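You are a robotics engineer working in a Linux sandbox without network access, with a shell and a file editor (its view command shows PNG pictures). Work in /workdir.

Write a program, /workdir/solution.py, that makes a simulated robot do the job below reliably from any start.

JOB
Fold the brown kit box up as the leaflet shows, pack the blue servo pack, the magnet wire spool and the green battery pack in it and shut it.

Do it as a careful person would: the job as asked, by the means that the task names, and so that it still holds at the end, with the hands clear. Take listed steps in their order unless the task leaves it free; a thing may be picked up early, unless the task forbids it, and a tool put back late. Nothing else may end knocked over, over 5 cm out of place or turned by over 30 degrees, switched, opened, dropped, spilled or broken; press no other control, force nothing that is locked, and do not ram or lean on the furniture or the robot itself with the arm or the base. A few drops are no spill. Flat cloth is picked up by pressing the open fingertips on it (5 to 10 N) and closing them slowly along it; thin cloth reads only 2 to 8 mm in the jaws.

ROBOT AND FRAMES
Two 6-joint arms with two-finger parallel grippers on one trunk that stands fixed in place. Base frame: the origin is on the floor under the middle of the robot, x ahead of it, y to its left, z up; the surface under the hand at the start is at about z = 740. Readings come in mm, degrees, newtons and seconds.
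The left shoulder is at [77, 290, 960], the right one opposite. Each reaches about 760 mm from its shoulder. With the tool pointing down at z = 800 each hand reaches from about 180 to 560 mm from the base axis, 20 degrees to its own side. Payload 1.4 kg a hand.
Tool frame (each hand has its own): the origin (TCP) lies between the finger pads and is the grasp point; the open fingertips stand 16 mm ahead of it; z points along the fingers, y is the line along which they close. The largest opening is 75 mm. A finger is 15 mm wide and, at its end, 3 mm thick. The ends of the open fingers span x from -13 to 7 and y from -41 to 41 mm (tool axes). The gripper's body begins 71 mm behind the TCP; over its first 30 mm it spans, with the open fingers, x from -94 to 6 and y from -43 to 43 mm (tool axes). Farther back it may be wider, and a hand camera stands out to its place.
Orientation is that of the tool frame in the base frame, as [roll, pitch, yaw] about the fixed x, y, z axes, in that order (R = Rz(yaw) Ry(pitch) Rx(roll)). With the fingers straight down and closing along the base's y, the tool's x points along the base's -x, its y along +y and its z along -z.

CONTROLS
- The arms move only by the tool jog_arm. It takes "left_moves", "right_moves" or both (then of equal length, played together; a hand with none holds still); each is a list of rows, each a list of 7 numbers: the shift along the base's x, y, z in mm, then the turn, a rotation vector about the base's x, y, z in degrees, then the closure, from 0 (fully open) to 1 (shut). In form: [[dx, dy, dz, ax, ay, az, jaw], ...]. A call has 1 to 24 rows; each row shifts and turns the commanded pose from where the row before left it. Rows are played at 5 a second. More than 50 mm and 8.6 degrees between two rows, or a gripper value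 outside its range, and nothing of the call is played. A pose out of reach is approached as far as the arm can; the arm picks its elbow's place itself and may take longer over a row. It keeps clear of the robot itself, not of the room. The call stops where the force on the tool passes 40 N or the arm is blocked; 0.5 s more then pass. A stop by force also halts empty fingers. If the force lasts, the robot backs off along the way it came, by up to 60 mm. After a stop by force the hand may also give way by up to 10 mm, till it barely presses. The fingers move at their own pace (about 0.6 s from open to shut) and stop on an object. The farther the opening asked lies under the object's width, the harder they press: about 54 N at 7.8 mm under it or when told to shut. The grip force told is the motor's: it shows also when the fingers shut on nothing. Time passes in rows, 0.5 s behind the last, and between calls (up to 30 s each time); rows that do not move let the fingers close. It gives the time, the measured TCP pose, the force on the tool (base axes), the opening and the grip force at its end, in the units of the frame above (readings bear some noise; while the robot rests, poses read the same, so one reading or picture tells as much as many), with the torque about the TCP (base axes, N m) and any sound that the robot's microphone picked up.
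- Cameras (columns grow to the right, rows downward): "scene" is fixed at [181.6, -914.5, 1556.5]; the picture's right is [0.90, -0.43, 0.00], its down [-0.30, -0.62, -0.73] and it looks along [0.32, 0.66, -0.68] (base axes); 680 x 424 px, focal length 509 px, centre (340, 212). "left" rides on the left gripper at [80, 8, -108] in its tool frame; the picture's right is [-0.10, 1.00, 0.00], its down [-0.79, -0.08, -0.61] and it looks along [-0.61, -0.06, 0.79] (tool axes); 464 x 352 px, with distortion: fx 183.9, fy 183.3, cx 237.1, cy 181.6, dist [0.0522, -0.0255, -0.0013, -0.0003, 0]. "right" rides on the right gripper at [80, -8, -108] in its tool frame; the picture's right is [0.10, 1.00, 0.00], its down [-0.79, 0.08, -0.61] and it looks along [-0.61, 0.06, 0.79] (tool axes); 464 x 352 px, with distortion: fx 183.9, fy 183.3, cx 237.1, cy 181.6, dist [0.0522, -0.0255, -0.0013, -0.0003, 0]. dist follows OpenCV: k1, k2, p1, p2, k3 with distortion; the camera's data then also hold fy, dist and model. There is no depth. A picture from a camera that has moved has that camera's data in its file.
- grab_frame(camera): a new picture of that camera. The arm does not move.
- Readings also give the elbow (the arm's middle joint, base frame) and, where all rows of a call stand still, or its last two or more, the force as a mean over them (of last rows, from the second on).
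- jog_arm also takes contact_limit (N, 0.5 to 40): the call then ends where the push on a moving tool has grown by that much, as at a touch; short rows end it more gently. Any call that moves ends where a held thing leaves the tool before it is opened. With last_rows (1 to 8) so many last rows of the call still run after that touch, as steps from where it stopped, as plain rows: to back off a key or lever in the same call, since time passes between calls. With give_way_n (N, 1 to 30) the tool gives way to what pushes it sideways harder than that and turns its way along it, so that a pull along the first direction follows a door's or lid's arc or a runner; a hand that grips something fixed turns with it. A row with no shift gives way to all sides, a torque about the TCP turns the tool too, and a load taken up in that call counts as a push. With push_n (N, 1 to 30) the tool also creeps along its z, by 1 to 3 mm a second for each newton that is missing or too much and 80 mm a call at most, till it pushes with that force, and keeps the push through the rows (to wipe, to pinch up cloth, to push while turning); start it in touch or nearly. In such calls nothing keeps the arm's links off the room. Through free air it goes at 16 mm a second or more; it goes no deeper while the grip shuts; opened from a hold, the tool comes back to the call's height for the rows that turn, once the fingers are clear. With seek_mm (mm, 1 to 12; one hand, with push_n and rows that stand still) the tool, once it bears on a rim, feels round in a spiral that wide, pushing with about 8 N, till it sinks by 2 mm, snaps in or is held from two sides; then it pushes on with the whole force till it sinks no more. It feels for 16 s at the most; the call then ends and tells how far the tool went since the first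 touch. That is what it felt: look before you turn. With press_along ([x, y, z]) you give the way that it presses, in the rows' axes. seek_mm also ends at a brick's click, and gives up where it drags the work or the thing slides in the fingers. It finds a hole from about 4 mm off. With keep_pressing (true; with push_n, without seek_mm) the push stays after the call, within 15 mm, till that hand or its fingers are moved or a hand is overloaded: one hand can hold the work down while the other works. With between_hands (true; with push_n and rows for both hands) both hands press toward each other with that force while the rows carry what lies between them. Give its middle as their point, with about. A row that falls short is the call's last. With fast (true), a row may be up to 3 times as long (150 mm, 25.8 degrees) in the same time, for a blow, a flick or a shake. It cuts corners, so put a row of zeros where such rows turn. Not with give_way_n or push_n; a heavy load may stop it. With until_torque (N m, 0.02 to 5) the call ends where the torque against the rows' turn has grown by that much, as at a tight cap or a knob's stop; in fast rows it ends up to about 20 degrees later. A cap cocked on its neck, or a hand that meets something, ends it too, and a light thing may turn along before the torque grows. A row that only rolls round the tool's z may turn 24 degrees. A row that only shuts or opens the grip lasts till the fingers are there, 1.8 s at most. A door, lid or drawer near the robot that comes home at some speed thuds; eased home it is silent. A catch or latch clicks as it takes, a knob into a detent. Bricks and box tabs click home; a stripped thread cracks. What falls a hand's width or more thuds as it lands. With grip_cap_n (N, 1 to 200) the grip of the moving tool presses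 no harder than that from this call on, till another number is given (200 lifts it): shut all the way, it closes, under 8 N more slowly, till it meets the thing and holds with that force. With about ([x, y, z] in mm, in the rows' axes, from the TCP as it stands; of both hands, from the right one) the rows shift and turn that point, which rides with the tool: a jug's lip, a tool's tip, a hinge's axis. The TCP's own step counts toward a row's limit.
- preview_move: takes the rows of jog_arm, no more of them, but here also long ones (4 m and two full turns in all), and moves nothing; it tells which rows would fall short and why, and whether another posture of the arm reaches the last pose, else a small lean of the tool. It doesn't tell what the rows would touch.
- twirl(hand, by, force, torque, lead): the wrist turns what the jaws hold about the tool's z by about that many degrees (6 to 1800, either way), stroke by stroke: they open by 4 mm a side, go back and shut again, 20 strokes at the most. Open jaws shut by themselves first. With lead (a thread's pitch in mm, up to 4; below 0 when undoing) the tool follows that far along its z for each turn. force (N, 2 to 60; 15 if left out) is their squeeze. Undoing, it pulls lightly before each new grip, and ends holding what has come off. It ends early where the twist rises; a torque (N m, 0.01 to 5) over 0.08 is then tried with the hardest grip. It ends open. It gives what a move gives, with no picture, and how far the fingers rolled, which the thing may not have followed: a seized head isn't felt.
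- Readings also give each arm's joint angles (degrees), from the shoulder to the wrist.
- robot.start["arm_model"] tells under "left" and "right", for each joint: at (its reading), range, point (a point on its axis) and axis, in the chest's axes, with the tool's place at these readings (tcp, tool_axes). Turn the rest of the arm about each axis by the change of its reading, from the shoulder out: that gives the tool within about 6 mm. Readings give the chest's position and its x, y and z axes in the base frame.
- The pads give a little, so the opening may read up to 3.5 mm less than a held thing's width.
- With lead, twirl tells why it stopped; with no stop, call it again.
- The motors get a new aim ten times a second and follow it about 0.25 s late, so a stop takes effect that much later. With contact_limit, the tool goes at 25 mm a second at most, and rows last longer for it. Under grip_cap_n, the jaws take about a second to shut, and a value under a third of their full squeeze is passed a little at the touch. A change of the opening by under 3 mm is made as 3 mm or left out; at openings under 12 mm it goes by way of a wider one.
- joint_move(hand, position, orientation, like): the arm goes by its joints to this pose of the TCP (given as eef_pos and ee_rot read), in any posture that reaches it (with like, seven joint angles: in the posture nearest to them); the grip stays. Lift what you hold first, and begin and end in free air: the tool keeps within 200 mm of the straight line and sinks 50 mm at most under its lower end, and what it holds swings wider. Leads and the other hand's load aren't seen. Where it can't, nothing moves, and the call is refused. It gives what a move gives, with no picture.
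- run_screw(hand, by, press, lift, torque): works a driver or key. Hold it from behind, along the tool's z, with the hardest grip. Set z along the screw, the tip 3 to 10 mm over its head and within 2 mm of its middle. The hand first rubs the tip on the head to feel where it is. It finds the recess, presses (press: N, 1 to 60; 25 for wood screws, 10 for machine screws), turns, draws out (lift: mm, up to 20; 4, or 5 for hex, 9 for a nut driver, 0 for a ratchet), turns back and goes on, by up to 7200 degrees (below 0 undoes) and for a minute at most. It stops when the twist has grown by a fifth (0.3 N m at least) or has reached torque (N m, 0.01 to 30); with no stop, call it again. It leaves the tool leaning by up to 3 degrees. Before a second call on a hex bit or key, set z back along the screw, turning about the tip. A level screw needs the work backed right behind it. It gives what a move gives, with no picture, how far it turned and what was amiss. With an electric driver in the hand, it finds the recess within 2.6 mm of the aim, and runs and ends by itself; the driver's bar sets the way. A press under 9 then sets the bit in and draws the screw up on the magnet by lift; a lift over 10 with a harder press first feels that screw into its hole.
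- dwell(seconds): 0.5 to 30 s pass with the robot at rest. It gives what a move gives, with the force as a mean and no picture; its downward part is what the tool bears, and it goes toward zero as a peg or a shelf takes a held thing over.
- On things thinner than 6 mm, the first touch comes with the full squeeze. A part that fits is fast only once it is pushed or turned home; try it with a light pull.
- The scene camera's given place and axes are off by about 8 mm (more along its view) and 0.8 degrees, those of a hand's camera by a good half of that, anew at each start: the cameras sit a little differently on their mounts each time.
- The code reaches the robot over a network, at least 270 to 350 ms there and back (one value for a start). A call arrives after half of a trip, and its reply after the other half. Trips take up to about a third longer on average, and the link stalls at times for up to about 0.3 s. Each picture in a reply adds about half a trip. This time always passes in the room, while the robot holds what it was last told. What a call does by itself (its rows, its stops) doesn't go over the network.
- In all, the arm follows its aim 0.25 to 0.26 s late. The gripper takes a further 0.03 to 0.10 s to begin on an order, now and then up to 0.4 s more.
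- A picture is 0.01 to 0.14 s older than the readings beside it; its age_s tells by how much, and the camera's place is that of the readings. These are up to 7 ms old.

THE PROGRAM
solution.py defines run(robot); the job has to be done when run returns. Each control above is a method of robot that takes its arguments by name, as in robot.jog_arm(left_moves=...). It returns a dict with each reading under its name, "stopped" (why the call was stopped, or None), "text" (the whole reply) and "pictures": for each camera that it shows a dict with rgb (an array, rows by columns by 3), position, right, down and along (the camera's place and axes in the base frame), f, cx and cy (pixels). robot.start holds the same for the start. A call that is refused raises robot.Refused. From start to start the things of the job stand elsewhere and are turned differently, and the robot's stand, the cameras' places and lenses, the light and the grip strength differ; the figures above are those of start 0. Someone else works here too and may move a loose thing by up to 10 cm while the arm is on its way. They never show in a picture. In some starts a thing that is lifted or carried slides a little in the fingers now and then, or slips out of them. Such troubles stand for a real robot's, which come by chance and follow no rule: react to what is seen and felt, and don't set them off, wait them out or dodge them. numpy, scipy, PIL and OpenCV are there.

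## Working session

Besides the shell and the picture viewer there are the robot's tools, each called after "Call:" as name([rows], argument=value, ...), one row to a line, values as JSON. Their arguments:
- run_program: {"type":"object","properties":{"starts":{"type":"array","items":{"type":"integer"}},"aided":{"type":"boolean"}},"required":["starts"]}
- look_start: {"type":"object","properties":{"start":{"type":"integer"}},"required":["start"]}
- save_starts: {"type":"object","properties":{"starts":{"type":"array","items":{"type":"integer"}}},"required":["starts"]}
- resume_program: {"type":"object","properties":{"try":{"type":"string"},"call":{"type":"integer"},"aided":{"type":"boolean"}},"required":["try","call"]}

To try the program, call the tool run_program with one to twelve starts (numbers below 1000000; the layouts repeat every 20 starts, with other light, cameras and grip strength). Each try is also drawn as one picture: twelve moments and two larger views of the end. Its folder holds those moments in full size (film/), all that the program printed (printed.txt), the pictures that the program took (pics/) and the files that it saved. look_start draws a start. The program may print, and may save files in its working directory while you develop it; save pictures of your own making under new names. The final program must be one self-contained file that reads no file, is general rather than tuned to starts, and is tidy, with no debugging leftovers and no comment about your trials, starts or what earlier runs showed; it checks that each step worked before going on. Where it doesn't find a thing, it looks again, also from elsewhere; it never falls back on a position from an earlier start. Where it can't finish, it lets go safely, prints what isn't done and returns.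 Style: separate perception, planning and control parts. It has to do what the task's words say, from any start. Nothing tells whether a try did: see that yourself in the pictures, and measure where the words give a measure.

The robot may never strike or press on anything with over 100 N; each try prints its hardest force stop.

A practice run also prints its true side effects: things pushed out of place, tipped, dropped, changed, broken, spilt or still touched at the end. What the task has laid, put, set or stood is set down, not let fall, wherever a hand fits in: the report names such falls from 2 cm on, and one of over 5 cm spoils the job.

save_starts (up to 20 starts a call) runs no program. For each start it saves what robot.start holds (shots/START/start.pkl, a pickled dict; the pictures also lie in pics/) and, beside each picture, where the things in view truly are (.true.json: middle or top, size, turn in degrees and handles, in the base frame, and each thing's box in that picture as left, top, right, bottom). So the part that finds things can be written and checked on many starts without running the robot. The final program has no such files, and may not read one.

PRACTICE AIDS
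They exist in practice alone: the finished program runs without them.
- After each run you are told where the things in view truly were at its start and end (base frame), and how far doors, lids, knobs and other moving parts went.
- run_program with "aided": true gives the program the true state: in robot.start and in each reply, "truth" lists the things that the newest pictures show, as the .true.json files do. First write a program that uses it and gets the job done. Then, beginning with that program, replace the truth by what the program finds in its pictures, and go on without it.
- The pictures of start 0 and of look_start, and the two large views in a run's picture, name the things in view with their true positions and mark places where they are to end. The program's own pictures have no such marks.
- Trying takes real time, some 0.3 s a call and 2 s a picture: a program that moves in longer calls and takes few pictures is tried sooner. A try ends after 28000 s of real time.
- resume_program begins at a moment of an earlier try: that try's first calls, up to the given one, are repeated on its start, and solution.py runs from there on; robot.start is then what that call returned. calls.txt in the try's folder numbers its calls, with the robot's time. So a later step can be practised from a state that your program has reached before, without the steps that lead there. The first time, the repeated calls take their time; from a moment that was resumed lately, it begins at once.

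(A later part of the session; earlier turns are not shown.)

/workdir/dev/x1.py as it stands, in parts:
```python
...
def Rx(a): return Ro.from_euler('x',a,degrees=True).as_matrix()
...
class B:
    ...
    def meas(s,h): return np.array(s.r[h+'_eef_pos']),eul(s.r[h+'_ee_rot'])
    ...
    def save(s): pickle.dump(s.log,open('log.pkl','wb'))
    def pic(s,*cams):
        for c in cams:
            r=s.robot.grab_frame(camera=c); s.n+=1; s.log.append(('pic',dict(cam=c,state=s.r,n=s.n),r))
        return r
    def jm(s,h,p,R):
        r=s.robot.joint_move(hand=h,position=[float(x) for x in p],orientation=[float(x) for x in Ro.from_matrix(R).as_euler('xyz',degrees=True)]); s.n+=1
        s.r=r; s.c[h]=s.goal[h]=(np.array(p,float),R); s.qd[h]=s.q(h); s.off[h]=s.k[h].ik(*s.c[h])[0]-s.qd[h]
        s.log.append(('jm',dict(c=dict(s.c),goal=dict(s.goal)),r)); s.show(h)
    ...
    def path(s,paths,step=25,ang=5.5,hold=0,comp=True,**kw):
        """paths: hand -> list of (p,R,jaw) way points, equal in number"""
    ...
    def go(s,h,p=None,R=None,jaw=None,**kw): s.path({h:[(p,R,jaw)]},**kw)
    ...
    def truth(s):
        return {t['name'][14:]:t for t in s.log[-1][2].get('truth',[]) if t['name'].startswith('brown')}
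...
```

```bash
cd /workdir && cat > dev/sheet.py <<'E'
import cv2, numpy as np, glob, sys, os
def last(): return sorted(glob.glob('/workdir/runs/*'))[-1]
def sheet(run,cams='left,right,scene',i0=0,i1=999,cols=4,out='/workdir/view/a.png',crop=(90,60,400,320),w=464):
    ims=[]
    for p in sorted(glob.glob(run+'/pics/*.png')):
        n,c=os.path.basename(p)[:-4].split('_')
        if c not in cams or int(n)==0: continue
        im=cv2.imread(p)
        im=im[crop[1]:crop[3],crop[0]:crop[2]] if c=='scene' else im[::-1,::-1]
        im=cv2.resize(im,(w,w*352//464),interpolation=cv2.INTER_CUBIC)
        cv2.putText(im,n+c[0],(5,20),0,.6,(0,255,255),2); ims.append(im)
    ims=ims[i0:i1]
    while len(ims)%cols: ims.append(np.zeros_like(ims[0]))
    cv2.imwrite(out,np.vstack([np.hstack(ims[i:i+cols]) for i in range(0,len(ims),cols)]))
if __name__=='__main__':
    kw=eval('dict('+(sys.argv[1] if len(sys.argv)>1 else '')+')')
    run=kw.pop('run',None); run=last() if run is None else glob.glob('/workdir/runs/%03d_*'%run)[0]
    sheet(run,**kw)
E
python3 dev/sheet.py; cat $(ls -d runs/* | tail -1)/printed.txt | cut -c1-260
```

```text
1 l  t 1.1 goal [310. 240. 920.] err [-2.9 -0.8 -1.2] rot [0.4 1.9 1.9] qe [0. 0. 0. 0. 0. 0.] F [4.3, -1.2, 0.1] w 75.0 
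2 r  t 2.3 goal [330. -60. 900.] err [-9.2 -5.5 -1.6] rot [-0.6  1.9  1.3] qe [0. 0. 0. 0. 0. 0.] F [-3.6, -2.2, -1.4] w 75.0 
5 r  t 5.5 goal [370.  20. 790.] err [ 1.  -2.2 -0.3] rot [-0.5 -0.1 -0.2] qe [-0.1 -0.  -0.1  0.3  0.5 -0. ] F [-5.0, -1.2, 0.5] w 0.0 
6 r settle t 6.8 goal [370.  20. 790.] err [-2.4  0.  -1.4] rot [0.1 0.3 0.1] qe [ 0.1 -0.   0.5 -0.3 -0.3  0.1] F [0.6, 1.0, 1.8] w 0.0 
7 r settle t 8.0 goal [370.  20. 790.] err [-0.6 -1.4 -1.5] rot [ 0.   0.2 -0.2] qe [-0.1 -0.   0.4 -0.3 -0.1  0.1] F [-3.9, -1.6, 0.7] w 0.0 
9 r  t 10.0 goal [370.  20. 738.] err [-5.2 -2.6 20.9] rot [ 0.5  2.  -0.3] qe [-0.4 -2.7  0.1  3.9 -1.6  0.2] F [-3.7, -5.3, 13.7] w 0.0 
10 l  t 12.4 goal [367.  242.2 805.5] err [-1.1  4.7 -2.5] rot [1.3 0.5 0.6] qe [-0.3  0.   0.2 -0.1  1.3  0.4] F [-2.8, -1.2, 0.0] w 75.0 
     BOX [370.0, 62.0, 741.0] -179.0 0 {}
11 l settle t 13.7 goal [367.  242.2 805.5] err [ 0.8 -1.6  2. ] rot [-1.  -0.3 -0.3] qe [-0.1  0.1 -0.3  0.3 -1.  -0.6] F [-4.2, 0.2, 1.8] w 75.0 
12 l settle t 14.9 goal [367.  242.2 805.5] err [-1.8 -0.5 -1. ] rot [-0.2  0.3  0.1] qe [-0.   0.1  0.3 -0.1 -0.2  0.1] F [-0.1, 0.8, 2.3] w 75.0 
14 l  t 16.7 goal [367.  242.2 775.5] err [-6.2 -1.  -0.6] rot [-0.2  1.   0.1] qe [ 0.  -0.1  0.9  0.2 -0.1  0.1] F [-0.2, 1.0, 2.2] w 75.0 
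     BOX [370.0, 62.0, 741.0] -179.0 0 {}
15 l  t 17.8 goal [367.  242.2 769.5] err [-5.3 -1.   4.8] rot [-0.1  0.9  0.4] qe [ 0.  -1.1  0.8  0.9 -0.   0.5] F [-1.3, 1.7, 6.4] w 74.9 
     BOX [370.0, 62.0, 741.0] -179.0 0 {}
17 l  t 19.4 goal [367.  232.2 769.5] err [-4.3  7.6  5.1] rot [0.6 1.3 1. ] qe [-1.2 -0.9  0.   2.2  0.7 -0.2] F [1.5, 7.1, 7.8] w 74.9 
     BOX [370.0, 62.0, 741.0] -179.0 0 {}
18 l  t 20.4 goal [367.  222.2 769.5] err [-2.1  9.9  4.8] rot [2.4 0.7 0.8] qe [-0.8 -1.4  0.   1.9  2.4  0.1] F [1.3, 4.1, 1.8] w 75.0 
     BOX [370.0, 62.0, 741.0] -179.0 0 {}
19 l  t 21.5 goal [367.  212.2 769.5] err [ 0.3 10.9  4.6] rot [2.6 0.  0.7] qe [-0.8 -1.5 -0.   1.5  2.6 -0.1] F [2.8, 6.5, 7.2] w 75.0 
     BOX [370.0, 62.0, 741.0] -179.0 0 {}
20 l  t 22.6 goal [367.  202.2 769.5] err [ 2.4 11.5  4.7] rot [ 2.6 -0.6  0.6] qe [-0.9 -1.6 -0.1  1.3  2.6 -0.4] F [1.9, 5.6, 4.9] w 75.0 
     BOX [370.0, 62.0, 741.0] -179.0 0 {}
21 l  t 23.7 goal [367.  192.2 769.5] err [ 2.8 19.7  4.3] rot [ 3.7 -0.4  1.3] qe [-1.9 -1.7 -0.2  2.1  3.7 -0.8] F [3.3, 9.0, 6.3] w 75.0 
     BOX [370.0, 62.0, 741.0] -179.0 0 {}
24 l  t 25.9 goal [367.  187.2 785.5] err [  1.5  23.4 -11.5] rot [ 5.4 -0.4  0.5] qe [-1.7  0.5  0.   0.2  5.4 -1.6] F [1.7, 8.5, -3.1] w 75.0 
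     BOX [370.0, 62.0, 741.0] -179.0 0 {}
25 l  t 26.9 goal [367.  182.2 800.5] err [ 0.8  2.2 -2.6] rot [ 2.  -0.9 -0.8] qe [ 0.5 -0.3  0.1 -0.4  2.  -0.4] F [-0.3, 0.2, -0.7] w 75.0 
     BOX [370.0, 62.0, 741.0] -179.0 0 {'wall top': 1.3, 'front wall': 0.8, 'inner wall': 1.1}
28 l  t 29.6 goal [367.  167.2 825.5] err [ 3.9  1.6 -1.1] rot [ 0.8 -0.8 -0.2] qe [ 0.   0.2 -0.5 -0.2  0.9 -0.3] F [0.4, 1.3, -1.8] w 75.0 
     BOX [370.0, 62.0, 741.0] -179.0 0 {'front wall': 0.8, 'wall top': 1.3, 'inner wall': 1.1}
31 l  t 31.8 goal [367.  137.2 835.5] err [ 1.5  0.2 -1.1] rot [ 0.3 -0.4 -0.6] qe [ 0.1  0.3 -0.5  0.2  0.3 -0.6] F [0.2, 0.7, -2.3] w 75.0 
     BOX [370.0, 62.0, 741.0] -179.0 0 {'front wall': 0.8, 'wall top': 1.3, 'inner wall': 1.1}
34 l  t 34.1 goal [367.  107.2 835.5] err [ 0.9 -2.4  1.1] rot [-0.2 -0.4 -0.6] qe [ 0.3  0.1 -0.4  0.1 -0.1 -0.3] F [-3.8, 1.7, 1.4] w 75.0 
     BOX [370.0, 63.0, 741.0] -179.0 0 {'front wall': 0.8, 'wall top': 1.3, 'inner wall': 1.1}
37 l  t 37.1 goal [367.  237.2 835.5] err [1.1 1.1 0.2] rot [0.2 0.2 1.1] qe [-0.2 -0.2  0.2 -0.4  0.2  1.1] F [-4.5, -1.3, 0.2] w 75.0 
     BOX [370.0, 63.0, 741.0] -179.0 0 {'inner wall': 1.1, 'wall top': 1.3, 'front wall': 0.8}
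40 l  t 41.2 goal [367.  237.2 835.5] err [-0.4  2.1  0.7] rot [0.1 0.3 0.4] qe [-0.4 -0.  -0.1  0.4  0.1  0.1] F [-4.2, -0.9, 0.3] w 75.0 
     BOX [370.0, 63.0, 741.0] -179.0 0 {'inner wall': 1.0, 'wall top': 1.3, 'front wall': 0.8}
41 l  t 44.2 goal [367.  237.2 835.5] err [-0.2  2.2  0.7] rot [0.1 0.3 0.4] qe [-0.4 -0.  -0.2  0.4  0.1  0.1] F [-4.1, -1.1, 0.1] w 75.0 
     BOX [370.0, 63.0, 741.0] -179.0 0 {'inner wall': 1.0, 'wall top': 1.3, 'front wall': 0.8}
42 l  t 47.2 goal [367.  237.2 835.5] err [0.1 2.2 0.7] rot [0.1 0.2 0.4] qe [-0.4 -0.  -0.2  0.3  0.1  0.1] F [-3.5, -1.1, 1.5] w 75.0 
     BOX [370.0, 63.0, 741.0] -179.0 0 {'inner wall': 1.0, 'wall top': 1.3, 'front wall': 0.8}
```

View /workdir/view/a.png

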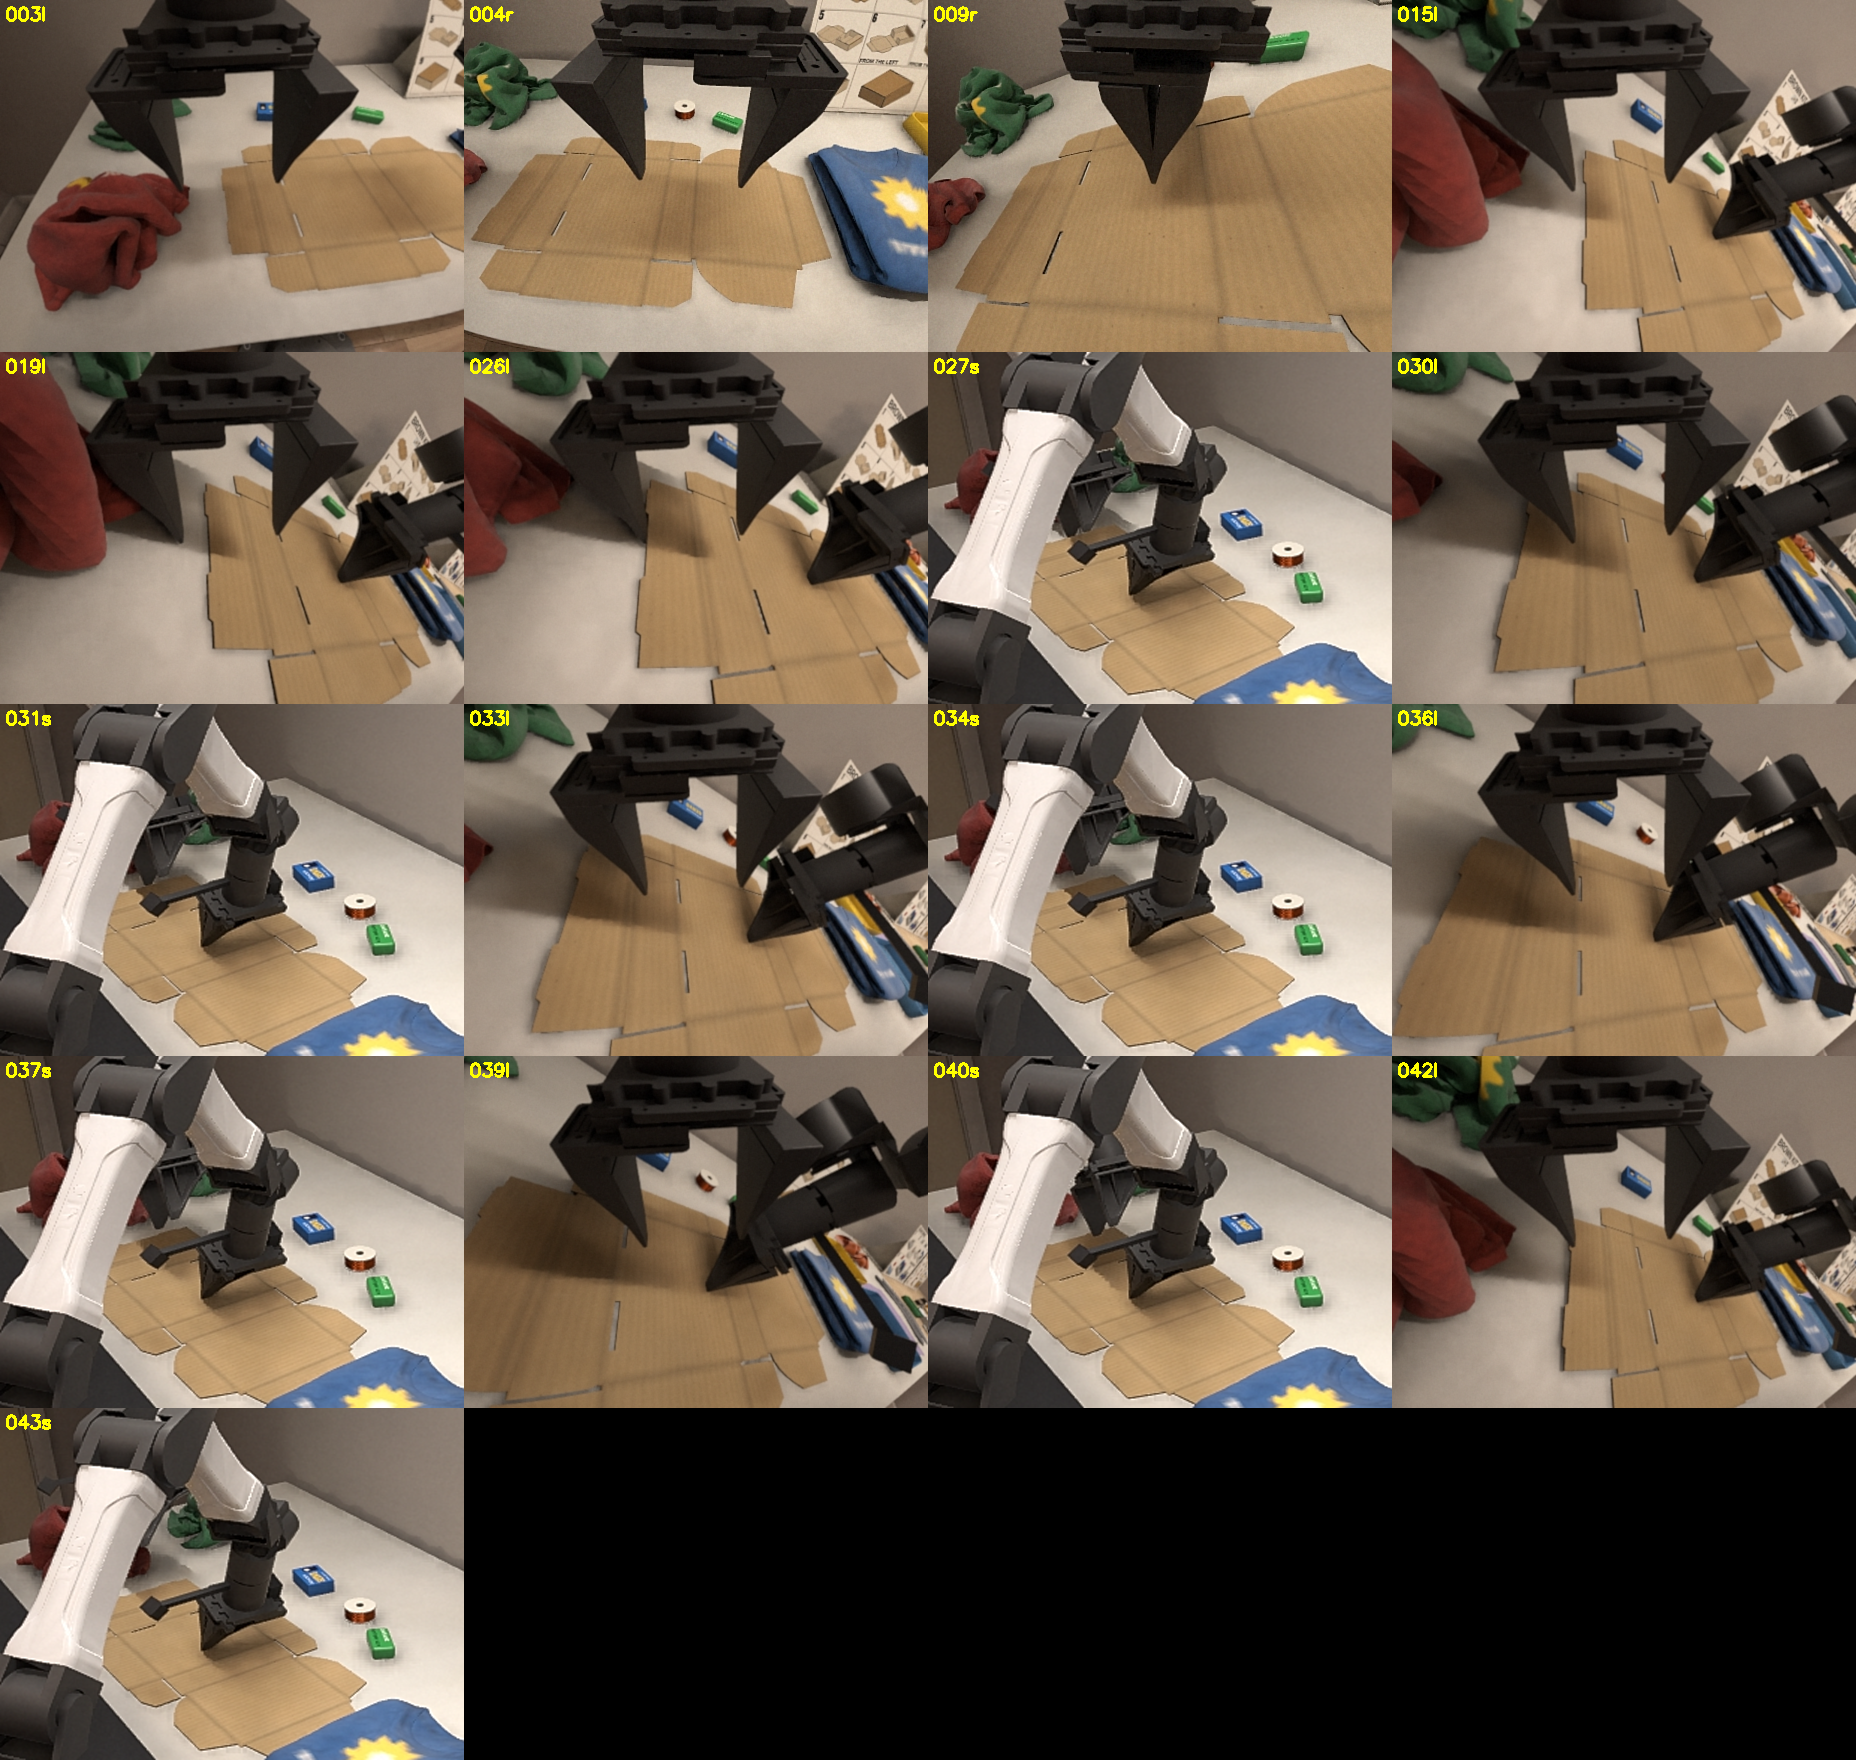

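```bash
cd /workdir && cat > solution.py <<'E'
import sys; sys.path.insert(0,'/workdir/dev')
from x1 import *
def run(robot):
    b=B(robot); b.verbose=False
    try:
        b.jm('left',[310,240,920],D)
        b.jm('right',[330,-60,900],D)
        Rr=Rx(20)@D
        b.go('right',[370,20,790],Rr,1)
        b.go('right',[370,20,738]); 
        tip=np.array([0,39,16.])
        for tilt,push,x in [(35,8,375),(35,16,375),(50,8,385),(50,16,385),(20,12,375)]:
            print('=====',tilt,push)
            Rl=Rx(-tilt)@D
            def L(y,z,**kw):
                b.go('left',np.array([x,y,z])-Rl@tip,Rl,**kw); p,R=b.meas('left'); T=b.truth()
                print(b.n,y,z,'tip',p+R@tip,b.r['left_contact_force'],T['']['centre'],[T[k]['now'] for k in ['front wall','wall top','inner wall'] if k in T]); return p+R@tip
            L(255,790); L(255,760)
            z0=L(255,736)[2]
            L(250,z0-1)
            y0=237-push
            L(y0,z0-1,step=5)
            b.pic('left')
            for k in range(1,8): L(y0-k*.5,z0-1+k*1.5)
            b.pic('left')
            L(255,z0+9); L(255,z0+60); L(215,z0+60); L(215,z0-8); L(215,z0+40)
    finally: b.save()
E
```

```text
(no output)
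```

Call:
run_program(starts=[15], aided=true)

```text
start 15: the program ran to its end; ended at 118 s after 99 calls; force stops 1, the hardest at 40 N; side effects: kit box is still touched; picture: runs/005_start15/film.png
truly, at the start (base frame, mm): brown kit box middle [370.0, 62.0, 741.0], turned -179.0 degrees; blue servo pack middle [599.0, 108.0, 752.0], turned 80.0 degrees; brown kit box inside top [370.0, 60.0, 743.0], turned -179.0 degrees; magnet wire spool middle [598.0, -19.0, 751.0], turned 16.0 degrees; green battery pack middle [564.0, -115.0, 751.0], turned -117.0 degrees; brown kit box right lid wing middle [276.0, -137.0, 741.0], turned to 0.0 degrees (shut 90.0, open 0.0); brown kit box right front ear middle [259.0, 160.0, 741.0], turned to -0.0 degrees (shut 90.0, open 0.0); brown kit box front wall middle [368.0, 161.0, 741.0], turned to -0.0 degrees (shut 90.0, open 0.0); brown kit box lid middle [374.0, -132.0, 741.0], turned to 0.0 degrees (shut 90.0, open 0.0); brown kit box wall top middle [367.0, 189.0, 741.0], turned to -0.0 degrees (shut 90.0, open 0.0); brown kit box right side middle [261.0, 59.0, 741.0], turned to -0.0 degrees (shut 90.0, open 0.0); brown kit box right back ear middle [264.0, -39.0, 741.0], turned to 0.0 degrees (shut 90.0, open 0.0); brown kit box inner wall middle [367.0, 216.0, 741.0], turned to 0.0 degrees (shut 90.0, open 0.0); brown kit box back wall middle [372.0, -38.0, 741.0], turned to -0.0 degrees (shut 90.0, open 0.0); brown kit box lid flap middle [376.0, -221.0, 741.0], turned to 0.0 degrees (shut 90.0, open 0.0); brown kit box left lid wing middle [472.0, -133.0, 741.0], turned to 0.0 degrees (shut 90.0, open 0.0)
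truly, at the end (base frame, mm): brown kit box middle [370.0, 43.0, 741.0], turned -179.0 degrees; blue servo pack middle [599.0, 108.0, 752.0], turned 80.0 degrees; brown kit box inside top [370.0, 41.0, 743.0], turned -179.0 degrees; magnet wire spool middle [598.0, -19.0, 751.0], turned 16.0 degrees; green battery pack middle [564.0, -115.0, 751.0], turned -117.0 degrees; brown kit box inner wall middle [368.0, 198.0, 742.0], turned to 0.0 degrees (shut 90.0, open 0.0); brown kit box wall top middle [368.0, 170.0, 742.0], turned to -0.1 degrees (shut 90.0, open 0.0); brown kit box back wall middle [372.0, -56.0, 742.0], turned to 0.0 degrees (shut 90.0, open 0.0); brown kit box front wall middle [369.0, 142.0, 742.0], turned to 0.0 degrees (shut 90.0, open 0.0); brown kit box right side middle [262.0, 41.0, 742.0], turned to 0.1 degrees (shut 90.0, open 0.0); brown kit box left side middle [479.0, 45.0, 742.0], turned to 0.0 degrees (shut 90.0, open 0.0); brown kit box left front ear middle [477.0, 145.0, 742.0], turned to 0.0 degrees (shut 90.0, open 0.0); brown kit box right back ear middle [263.0, -58.0, 742.0], turned to 0.1 degrees (shut 90.0, open 0.0); brown kit box left back ear middle [480.0, -54.0, 742.0], turned to 0.1 degrees (shut 90.0, open 0.0); brown kit box right front ear middle [260.0, 142.0, 742.0], turned to 0.0 degrees (shut 90.0, open 0.0); brown kit box lid middle [373.0, -150.0, 742.0], turned to -0.0 degrees (shut 90.0, open 0.0)
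truly, parts that move: brown kit box right lid wing turns from 90 (shut) to 0 (open) degrees: 0 at the start, 0 to 0 on the way, 0 at the end; brown kit box right front ear turns from 90 (shut) to 0 (open) degrees: -0 at the start, -0 to -0 on the way, 0 at the end; brown kit box front wall turns from 90 (shut) to 0 (open) degrees: -0 at the start, -0.6 to 0.1 on the way, 0 at the end; brown kit box lid turns from 90 (shut) to 0 (open) degrees: 0 at the start, 0 to 0.1 on the way, -0 at the end; brown kit box wall top turns from 90 (shut) to 0 (open) degrees: -0 at the start, -0.1 to 0.2 on the way, -0.1 at the end; brown kit box right side turns from 90 (shut) to 0 (open) degrees: -0 at the start, -0 to 0.1 on the way, 0.1 at the end; brown kit box right back ear turns from 90 (shut) to 0 (open) degrees: 0 at the start, 0 to 0.1 on the way, 0.1 at the end; brown kit box inner wall turns from 90 (shut) to 0 (open) degrees: 0 at the start, 0 to 0.3 on the way, 0 at the end
 218.0 746.7851404040091 tip [381.2 220.3 741.4] [3.5, 2.3, -2.6] [370.0, 44.0, 742.0] [0.0, -0.0, 0.0]
74 217.5 748.2851404040091 tip [380.5 220.2 741.8] [2.5, 3.4, -3.6] [370.0, 43.0, 742.0] [0.0, -0.0, 0.0]
76 255 747.7851404040091 tip [390.5 257.2 743.6] [-2.9, -1.2, 1.6] [370.0, 43.0, 741.0] [0.0, -0.0, 0.0]
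77 255 798.7851404040091 tip [389.8 257.6 796.3] [0.2, 0.3, -1.0] [370.0, 43.0, 741.0] [0.0, -0.0, 0.0]
78 215 798.7851404040091 tip [380.8 214.3 792.7] [3.9, 1.1, -1.3] [370.0, 43.0, 741.0] [0.0, -0.0, 0.0]
79 215 730.7851404040091 tip [375.8 211.2 741.3] [-1.8, 2.9, 9.2] [370.0, 43.0, 742.0] [-0.0, -0.0, 0.1]
80 215 778.7851404040091 tip [394.4 212.9 781.5] [0.6, 0.4, -1.1] [370.0, 43.0, 742.0] [-0.0, -0.0, 0.1]
===== 20 12
81 255 790 tip [372.6 252.3 786. ] [4.2, 1.0, -1.2] [370.0, 43.0, 742.0] [-0.0, -0.0, 0.1]
82 255 760 tip [369.9 255.4 754.7] [-0.1, 0.5, 1.3] [370.0, 43.0, 742.0] [-0.0, -0.0, 0.1]
83 255 736 tip [372.3 254.9 739.2] [0.9, 1.9, 10.3] [370.0, 43.0, 742.0] [-0.0, -0.0, 0.1]
84 250 738.2475693041985 tip [372.3 254.4 739.8] [3.5, 2.2, 6.0] [370.0, 43.0, 742.0] [-0.0, -0.0, 0.1]
85 225 738.2475693041985 tip [372.9 252.3 739.9] [-0.3, 7.1, 6.6] [370.0, 43.0, 742.0] [-0.0, -0.0, 0.1]
87 224.5 739.7475693041985 tip [375.4 229.3 740.5] [-1.3, 0.5, 0.2] [370.0, 43.0, 742.0] [-0.0, -0.0, 0.1]
88 224.0 741.2475693041985 tip [375.5 228.1 741.1] [-1.9, 0.6, -0.7] [370.0, 43.0, 742.0] [-0.0, -0.0, 0.1]
89 223.5 742.7475693041985 tip [378.1 227.6 742.8] [-1.2, 0.8, -1.2] [370.0, 43.0, 742.0] [-0.0, -0.0, 0.1]
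90 223.0 744.2475693041985 tip [378.  227.3 743.2] [-0.2, 0.7, -2.0] [370.0, 43.0, 742.0] [-0.0, -0.0, 0.1]
91 222.5 745.7475693041985 tip [377.4 226.8 743.6] [0.5, 0.6, -2.2] [370.0, 43.0, 742.0] [-0.0, -0.0, 0.1]
92 222.0 747.2475693041985 tip [377.5 226.3 743.8] [0.9, 0.2, -2.6] [370.0, 43.0, 742.0] [-0.0, -0.0, 0.1]
93 221.5 748.7475693041985 tip [375.7 226.6 744.1] [1.1, 1.0, -2.0] [370.0, 43.0, 741.0] [0.0, -0.0, 0.1]
95 255 748.2475693041985 tip [378.2 258.5 744.7] [2.7, 0.2, -1.1] [370.0, 43.0, 741.0] [0.0, -0.0, 0.1]
96 255 799.2475693041985 tip [380.1 257.6 797.2] [0.1, 0.3, -3.1] [370.0, 43.0, 741.0] [0.0, -0.0, 0.1]
97 215 799.2475693041985 tip [378.5 215.1 798.1] [-3.1, 0.7, 0.2] [370.0, 43.0, 741.0] [0.0, -0.0, 0.1]
98 215 731.2475693041985 tip [362.9 216.5 741.5] [-1.5, 1.6, 13.0] [370.0, 43.0, 741.0] [0.0, -0.1, 0.0]
99 215 779.2475693041985 tip [383.9 213.  779.6] [0.9, -0.2, -1.7] [370.0, 43.0, 741.0] [0.0, -0.1, 0.0]
```

```bash
cd /workdir && python3 dev/sheet.py; cat $(ls -d runs/* | tail -1)/printed.txt | cut -c1-200
```

```text
1 l  t 1.1 goal [310. 240. 920.] err [-3.  -0.7 -0.6] rot [0.4 1.8 1.9] qe [0. 0. 0. 0. 0. 0.] F [4.2, -1.0, 0.2] w 75.0 
2 r  t 2.3 goal [330. -60. 900.] err [-8.8 -5.5 -1.5] rot [-0.6  1.9  1.3] qe [0. 0. 0. 0. 0. 0.] F [-3.8, -2.4, -1.5] w 75.0 
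===== 35 8
5 255 790 tip [374.  260.2 784.6] [-3.0, -0.9, 1.1] [370.0, 62.0, 741.0] [0.1, -0.0, -0.0]
6 255 760 tip [368.6 256.3 754.1] [0.1, 0.0, 1.5] [370.0, 62.0, 741.0] [0.1, -0.0, -0.0]
7 255 736 tip [371.3 255.9 738.8] [-1.0, 0.2, 5.6] [370.0, 62.0, 741.0] [0.1, -0.0, -0.0]
8 250 737.8145129385216 tip [371.4 253.9 739.9] [3.9, 5.4, 4.7] [370.0, 62.0, 741.0] [0.1, -0.0, -0.0]
9 229 737.8145129385216 tip [375.9 232.2 740.3] [1.6, 1.9, 1.5] [370.0, 55.0, 742.0] [0.0, -0.0, -0.0]
11 228.5 739.3145129385216 tip [375.3 229.5 740.3] [2.9, 1.0, -1.2] [370.0, 52.0, 741.0] [-0.0, 0.0, 0.0]
12 228.0 740.8145129385216 tip [372.6 228.9 740.9] [1.6, 1.6, -1.8] [370.0, 52.0, 741.0] [0.0, 0.0, 0.0]
13 227.5 742.3145129385216 tip [371.5 228.4 741.2] [1.7, 1.1, -1.2] [371.0, 52.0, 742.0] [0.0, 0.0, 0.0]
14 227.0 743.8145129385216 tip [371.  227.4 741.3] [2.1, 1.2, -1.0] [371.0, 50.0, 742.0] [0.0, 0.0, 0.0]
15 226.5 745.3145129385216 tip [369.2 227.1 742. ] [1.7, 1.2, -2.1] [371.0, 50.0, 742.0] [0.0, -0.0, -0.0]
16 226.0 746.8145129385216 tip [368.2 227.2 742.4] [1.3, 0.8, -1.5] [371.0, 50.0, 742.0] [0.0, -0.0, -0.0]
17 225.5 748.3145129385216 tip [366.6 226.5 742.7] [0.0, -0.7, -2.1] [371.0, 50.0, 741.0] [0.0, -0.0, -0.0]
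19 255 747.8145129385216 tip [378.1 256.5 745.3] [-3.3, -1.1, 1.2] [371.0, 50.0, 741.0] [0.0, -0.0, -0.0]
20 255 798.8145129385216 tip [378.9 256.5 796.3] [-0.7, 0.0, -2.6] [371.0, 50.0, 741.0] [0.0, -0.0, -0.0]
21 215 798.8145129385216 tip [372.7 214.2 793.2] [4.9, -0.4, -0.7] [371.0, 50.0, 741.0] [0.0, -0.0, -0.0]
22 215 730.8145129385216 tip [365.2 212.7 741.5] [-0.9, 2.4, 11.6] [371.0, 50.0, 742.0] [-0.6, 0.2, 0.3]
23 215 778.8145129385216 tip [382.3 210.5 782. ] [0.7, 0.1, -2.1] [371.0, 50.0, 742.0] [-0.6, 0.2, 0.3]
===== 35 16
24 255 790 tip [378.5 253.2 788.4] [-0.1, -0.3, -2.2] [371.0, 50.0, 742.0] [-0.6, 0.2, 0.3]
25 255 760 tip [367.6 253.6 755.3] [-0.3, 0.1, 1.0] [371.0, 50.0, 742.0] [-0.6, 0.2, 0.3]
26 255 736 tip [371.1 253.5 739.1] [0.9, 1.3, 7.9] [371.0, 50.0, 742.0] [-0.6, 0.2, 0.3]
27 250 738.0865816947706 tip [371.4 252.1 739.8] [2.0, 4.5, 3.8] [371.0, 50.0, 742.0] [-0.6, 0.2, 0.3]
28 221 738.0865816947706 tip [378.  227.  740.2] [2.4, 3.9, 2.1] [371.0, 50.0, 742.0] [-0.6, 0.2, 0.3]
30 220.5 739.5865816947706 tip [377.  223.1 740.3] [1.7, 0.7, -0.9] [370.0, 46.0, 742.0] [-0.5, 0.2, 0.3]
31 220.0 741.0865816947706 tip [374.1 222.8 740.8] [0.8, 0.8, -0.5] [370.0, 46.0, 742.0] [-0.5, 0.2, 0.3]
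32 219.5 742.5865816947706 tip [372.3 222.7 741.3] [0.4, 1.2, -0.9] [370.0, 46.0, 742.0] [-0.5, 0.2, 0.3]
33 219.0 744.0865816947706 tip [371.3 222.6 741.6] [1.9, 1.7, -0.4] [370.0, 46.0, 742.0] [-0.5, 0.2, 0.3]
34 218.5 745.5865816947706 tip [370.3 221.8 742. ] [2.1, 2.0, -1.6] [370.0, 45.0, 742.0] [-0.5, 0.2, 0.3]
35 218.0 747.0865816947706 tip [370.1 221.7 742.1] [2.0, 1.9, -1.5] [370.0, 45.0, 742.0] [-0.4, 0.2, 0.3]
36 217.5 748.5865816947706 tip [369.3 221.3 742.5] [0.6, 1.8, -1.8] [370.0, 45.0, 742.0] [-0.4, 0.2, 0.2]
38 255 748.0865816947706 tip [378.5 256.7 745. ] [-4.0, -0.3, 2.0] [370.0, 45.0, 742.0] [-0.4, 0.2, 0.2]
39 255 799.0865816947706 tip [379.6 257.1 797. ] [-0.7, -0.6, -2.1] [370.0, 45.0, 742.0] [-0.4, 0.2, 0.2]
40 215 799.0865816947706 tip [371.2 214.9 793.9] [4.4, 1.0, -0.8] [370.0, 45.0, 742.0] [-0.4, 0.2, 0.2]
41 215 731.0865816947706 tip [363.1 213.7 741.7] [-1.5, 2.7, 12.8] [370.0, 45.0, 742.0] [-0.4, 0.1, 0.2]
42 215 779.0865816947706 tip [383.4 210.1 781.2] [1.0, 1.1, -2.1] [370.0, 45.0, 742.0] [-0.4, 0.1, 0.2]
===== 50 8
43 255 790 tip [390.4 258.9 784.4] [-3.9, -1.7, 0.6] [370.0, 45.0, 742.0] [-0.4, 0.1, 0.2]
44 255 760 tip [382.4 255.8 755.9] [0.1, -0.5, 1.5] [370.0, 45.0, 742.0] [-0.4, 0.1, 0.2]
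45 255 736 tip [383.3 255.  738.9] [-0.4, 0.4, 6.1] [370.0, 45.0, 742.0] [-0.4, 0.1, 0.2]
46 250 737.8632143739511 tip [384.2 253.6 739.8] [2.1, 5.9, 3.0] [370.0, 45.0, 742.0] [-0.4, 0.1, 0.2]
47 229 737.8632143739511 tip [388.4 237.7 739.9] [2.9, 8.7, 5.9] [370.0, 45.0, 742.0] [-0.4, 0.1, 0.2]
49 228.5 739.3632143739511 tip [388.1 233.7 740.3] [2.6, 6.4, 3.8] [370.0, 45.0, 742.0] [-0.4, 0.1, 0.2]
50 228.0 740.8632143739511 tip [386.4 227.8 740.2] [4.3, 2.3, -0.2] [370.0, 45.0, 742.0] [-0.4, 0.1, 0.2]
51 227.5 742.3632143739511 tip [385.2 227.3 740.4] [3.8, 3.0, 0.5] [370.0, 45.0, 742.0] [-0.4, 0.1, 0.2]
52 227.0 743.8632143739511 tip [383.2 226.3 740.5] [5.1, 3.0, -1.8] [370.0, 45.0, 742.0] [-0.4, 0.1, 0.2]
53 226.5 745.3632143739511 tip [381.3 226.  740.9] [3.9, 2.0, -2.9] [370.0, 45.0, 742.0] [-0.4, 0.1, 0.2]
54 226.0 746.8632143739511 tip [378.9 225.4 741.1] [4.2, 1.5, -2.2] [370.0, 45.0, 742.0] [-0.4, 0.1, 0.2]
55 225.5 748.3632143739511 tip [375.9 225.1 742.4] [1.7, 0.9, -2.2] [370.0, 45.0, 742.0] [-0.4, 0.1, 0.2]
57 255 747.8632143739511 tip [389.4 256.6 744. ] [-3.9, -1.3, 1.1] [370.0, 45.0, 742.0] [-0.4, 0.1, 0.2]
58 255 798.8632143739511 tip [389.5 257.6 795.7] [-0.7, 0.1, -1.1] [370.0, 45.0, 742.0] [-0.4, 0.1, 0.2]
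59 215 798.8632143739511 tip [381.5 215.4 792.7] [3.5, 1.1, -2.1] [370.0, 45.0, 742.0] [-0.4, 0.1, 0.2]
60 215 730.8632143739511 tip [376.7 212.8 741.1] [-2.0, 2.7, 10.2] [370.0, 45.0, 742.0] [-0.0, -0.0, 0.1]
61 215 778.8632143739511 tip [391.5 212.6 781.1] [1.2, -0.5, -1.3] [370.0, 45.0, 742.0] [-0.0, -0.0, 0.1]
===== 50 16
62 255 790 tip [389.9 256.5 787.4] [-3.9, -1.2, 1.6] [370.0, 45.0, 742.0] [-0.0, -0.0, 0.1]
63 255 760 tip [380.1 256.3 755.6] [-1.0, 0.2, 0.6] [370.0, 45.0, 742.0] [-0.0, -0.0, 0.1]
64 255 736 tip [381.8 255.8 738.8] [0.2, 0.9, 6.0] [370.0, 45.0, 742.0] [-0.0, -0.0, 0.1]
65 250 737.7851404040091 tip [383.1 254.2 739.7] [3.1, 5.1, 2.0] [370.0, 45.0, 742.0] [-0.0, -0.0, 0.1]
66 221 737.7851404040091 tip [389.8 230.9 739.9] [2.5, 3.3, 0.4] [370.0, 45.0, 742.0] [-0.0, -0.0, 0.1]
68 220.5 739.2851404040091 tip [389.4 226.2 740.3] [2.9, 2.9, 0.5] [370.0, 45.0, 742.0] [-0.0, -0.0, 0.1]
69 220.0 740.7851404040091 tip [387.9 224.8 740.2] [3.8, 2.8, -1.7] [370.0, 45.0, 742.0] [-0.0, -0.0, 0.1]
70 219.5 742.2851404040091 tip [383.8 221.  740.9] [2.0, 1.8, -1.2] [370.0, 44.0, 742.0] [-0.0, -0.0, 0.0]
71 219.0 743.7851404040091 tip [383.2 220.9 741.1] [2.6, 1.1, -1.0] [370.0, 44.0, 742.0] [-0.0, -0.0, 0.0]
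72 218.5 745.2851404040091 tip [381.9 220.6 741. ] [4.0, 1.5, -2.0] [370.0, 44.0, 742.0] [-0.0, -0.0, 0.0]
73 218.0 746.7851404040091 tip [381.2 220.3 741.4] [3.5, 2.3, -2.6] [370.0, 44.0, 742.0] [0.0, -0.0, 0.0]
74 217.5 748.2851404040091 tip [380.5 220.2 741.8] [2.5, 3.4, -3.6] [370.0, 43.0, 742.0] [0.0, -0.0, 0.0]
76 255 747.7851404040091 tip [390.5 257.2 743.6] [-2.9, -1.2, 1.6] [370.0, 43.0, 741.0] [0.0, -0.0, 0.0]
77 255 798.7851404040091 tip [389.8 257.6 796.3] [0.2, 0.3, -1.0] [370.0, 43.0, 741.0] [0.0, -0.0, 0.0]
78 215 798.7851404040091 tip [380.8 214.3 792.7] [3.9, 1.1, -1.3] [370.0, 43.0, 741.0] [0.0, -0.0, 0.0]
79 215 730.7851404040091 tip [375.8 211.2 741.3] [-1.8, 2.9, 9.2] [370.0, 43.0, 742.0] [-0.0, -0.0, 0.1]
80 215 778.7851404040091 tip [394.4 212.9 781.5] [0.6, 0.4, -1.1] [370.0, 43.0, 742.0] [-0.0, -0.0, 0.1]
===== 20 12
81 255 790 tip [372.6 252.3 786. ] [4.2, 1.0, -1.2] [370.0, 43.0, 742.0] [-0.0, -0.0, 0.1]
82 255 760 tip [369.9 255.4 754.7] [-0.1, 0.5, 1.3] [370.0, 43.0, 742.0] [-0.0, -0.0, 0.1]
83 255 736 tip [372.3 254.9 739.2] [0.9, 1.9, 10.3] [370.0, 43.0, 742.0] [-0.0, -0.0, 0.1]
84 250 738.2475693041985 tip [372.3 254.4 739.8] [3.5, 2.2, 6.0] [370.0, 43.0, 742.0] [-0.0, -0.0, 0.1]
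85 225 738.2475693041985 tip [372.9 252.3 739.9] [-0.3, 7.1, 6.6] [370.0, 43.0, 742.0] [-0.0, -0.0, 0.1]
87 224.5 739.7475693041985 tip [375.4 229.3 740.5] [-1.3, 0.5, 0.2] [370.0, 43.0, 742.0] [-0.0, -0.0, 0.1]
88 224.0 741.2475693041985 tip [375.5 228.1 741.1] [-1.9, 0.6, -0.7] [370.0, 43.0, 742.0] [-0.0, -0.0, 0.1]
89 223.5 742.7475693041985 tip [378.1 227.6 742.8] [-1.2, 0.8, -1.2] [370.0, 43.0, 742.0] [-0.0, -0.0, 0.1]
90 223.0 744.2475693041985 tip [378.  227.3 743.2] [-0.2, 0.7, -2.0] [370.0, 43.0, 742.0] [-0.0, -0.0, 0.1]
91 222.5 745.7475693041985 tip [377.4 226.8 743.6] [0.5, 0.6, -2.2] [370.0, 43.0, 742.0] [-0.0, -0.0, 0.1]
92 222.0 747.2475693041985 tip [377.5 226.3 743.8] [0.9, 0.2, -2.6] [370.0, 43.0, 742.0] [-0.0, -0.0, 0.1]
93 221.5 748.7475693041985 tip [375.7 226.6 744.1] [1.1, 1.0, -2.0] [370.0, 43.0, 741.0] [0.0, -0.0, 0.1]
95 255 748.2475693041985 tip [378.2 258.5 744.7] [2.7, 0.2, -1.1] [370.0, 43.0, 741.0] [0.0, -0.0, 0.1]
96 255 799.2475693041985 tip [380.1 257.6 797.2] [0.1, 0.3, -3.1] [370.0, 43.0, 741.0] [0.0, -0.0, 0.1]
97 215 799.2475693041985 tip [378.5 215.1 798.1] [-3.1, 0.7, 0.2] [370.0, 43.0, 741.0] [0.0, -0.0, 0.1]
98 215 731.2475693041985 tip [362.9 216.5 741.5] [-1.5, 1.6, 13.0] [370.0, 43.0, 741.0] [0.0, -0.1, 0.0]
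99 215 779.2475693041985 tip [383.9 213.  779.6] [0.9, -0.2, -1.7] [370.0, 43.0, 741.0] [0.0, -0.1, 0.0]
```

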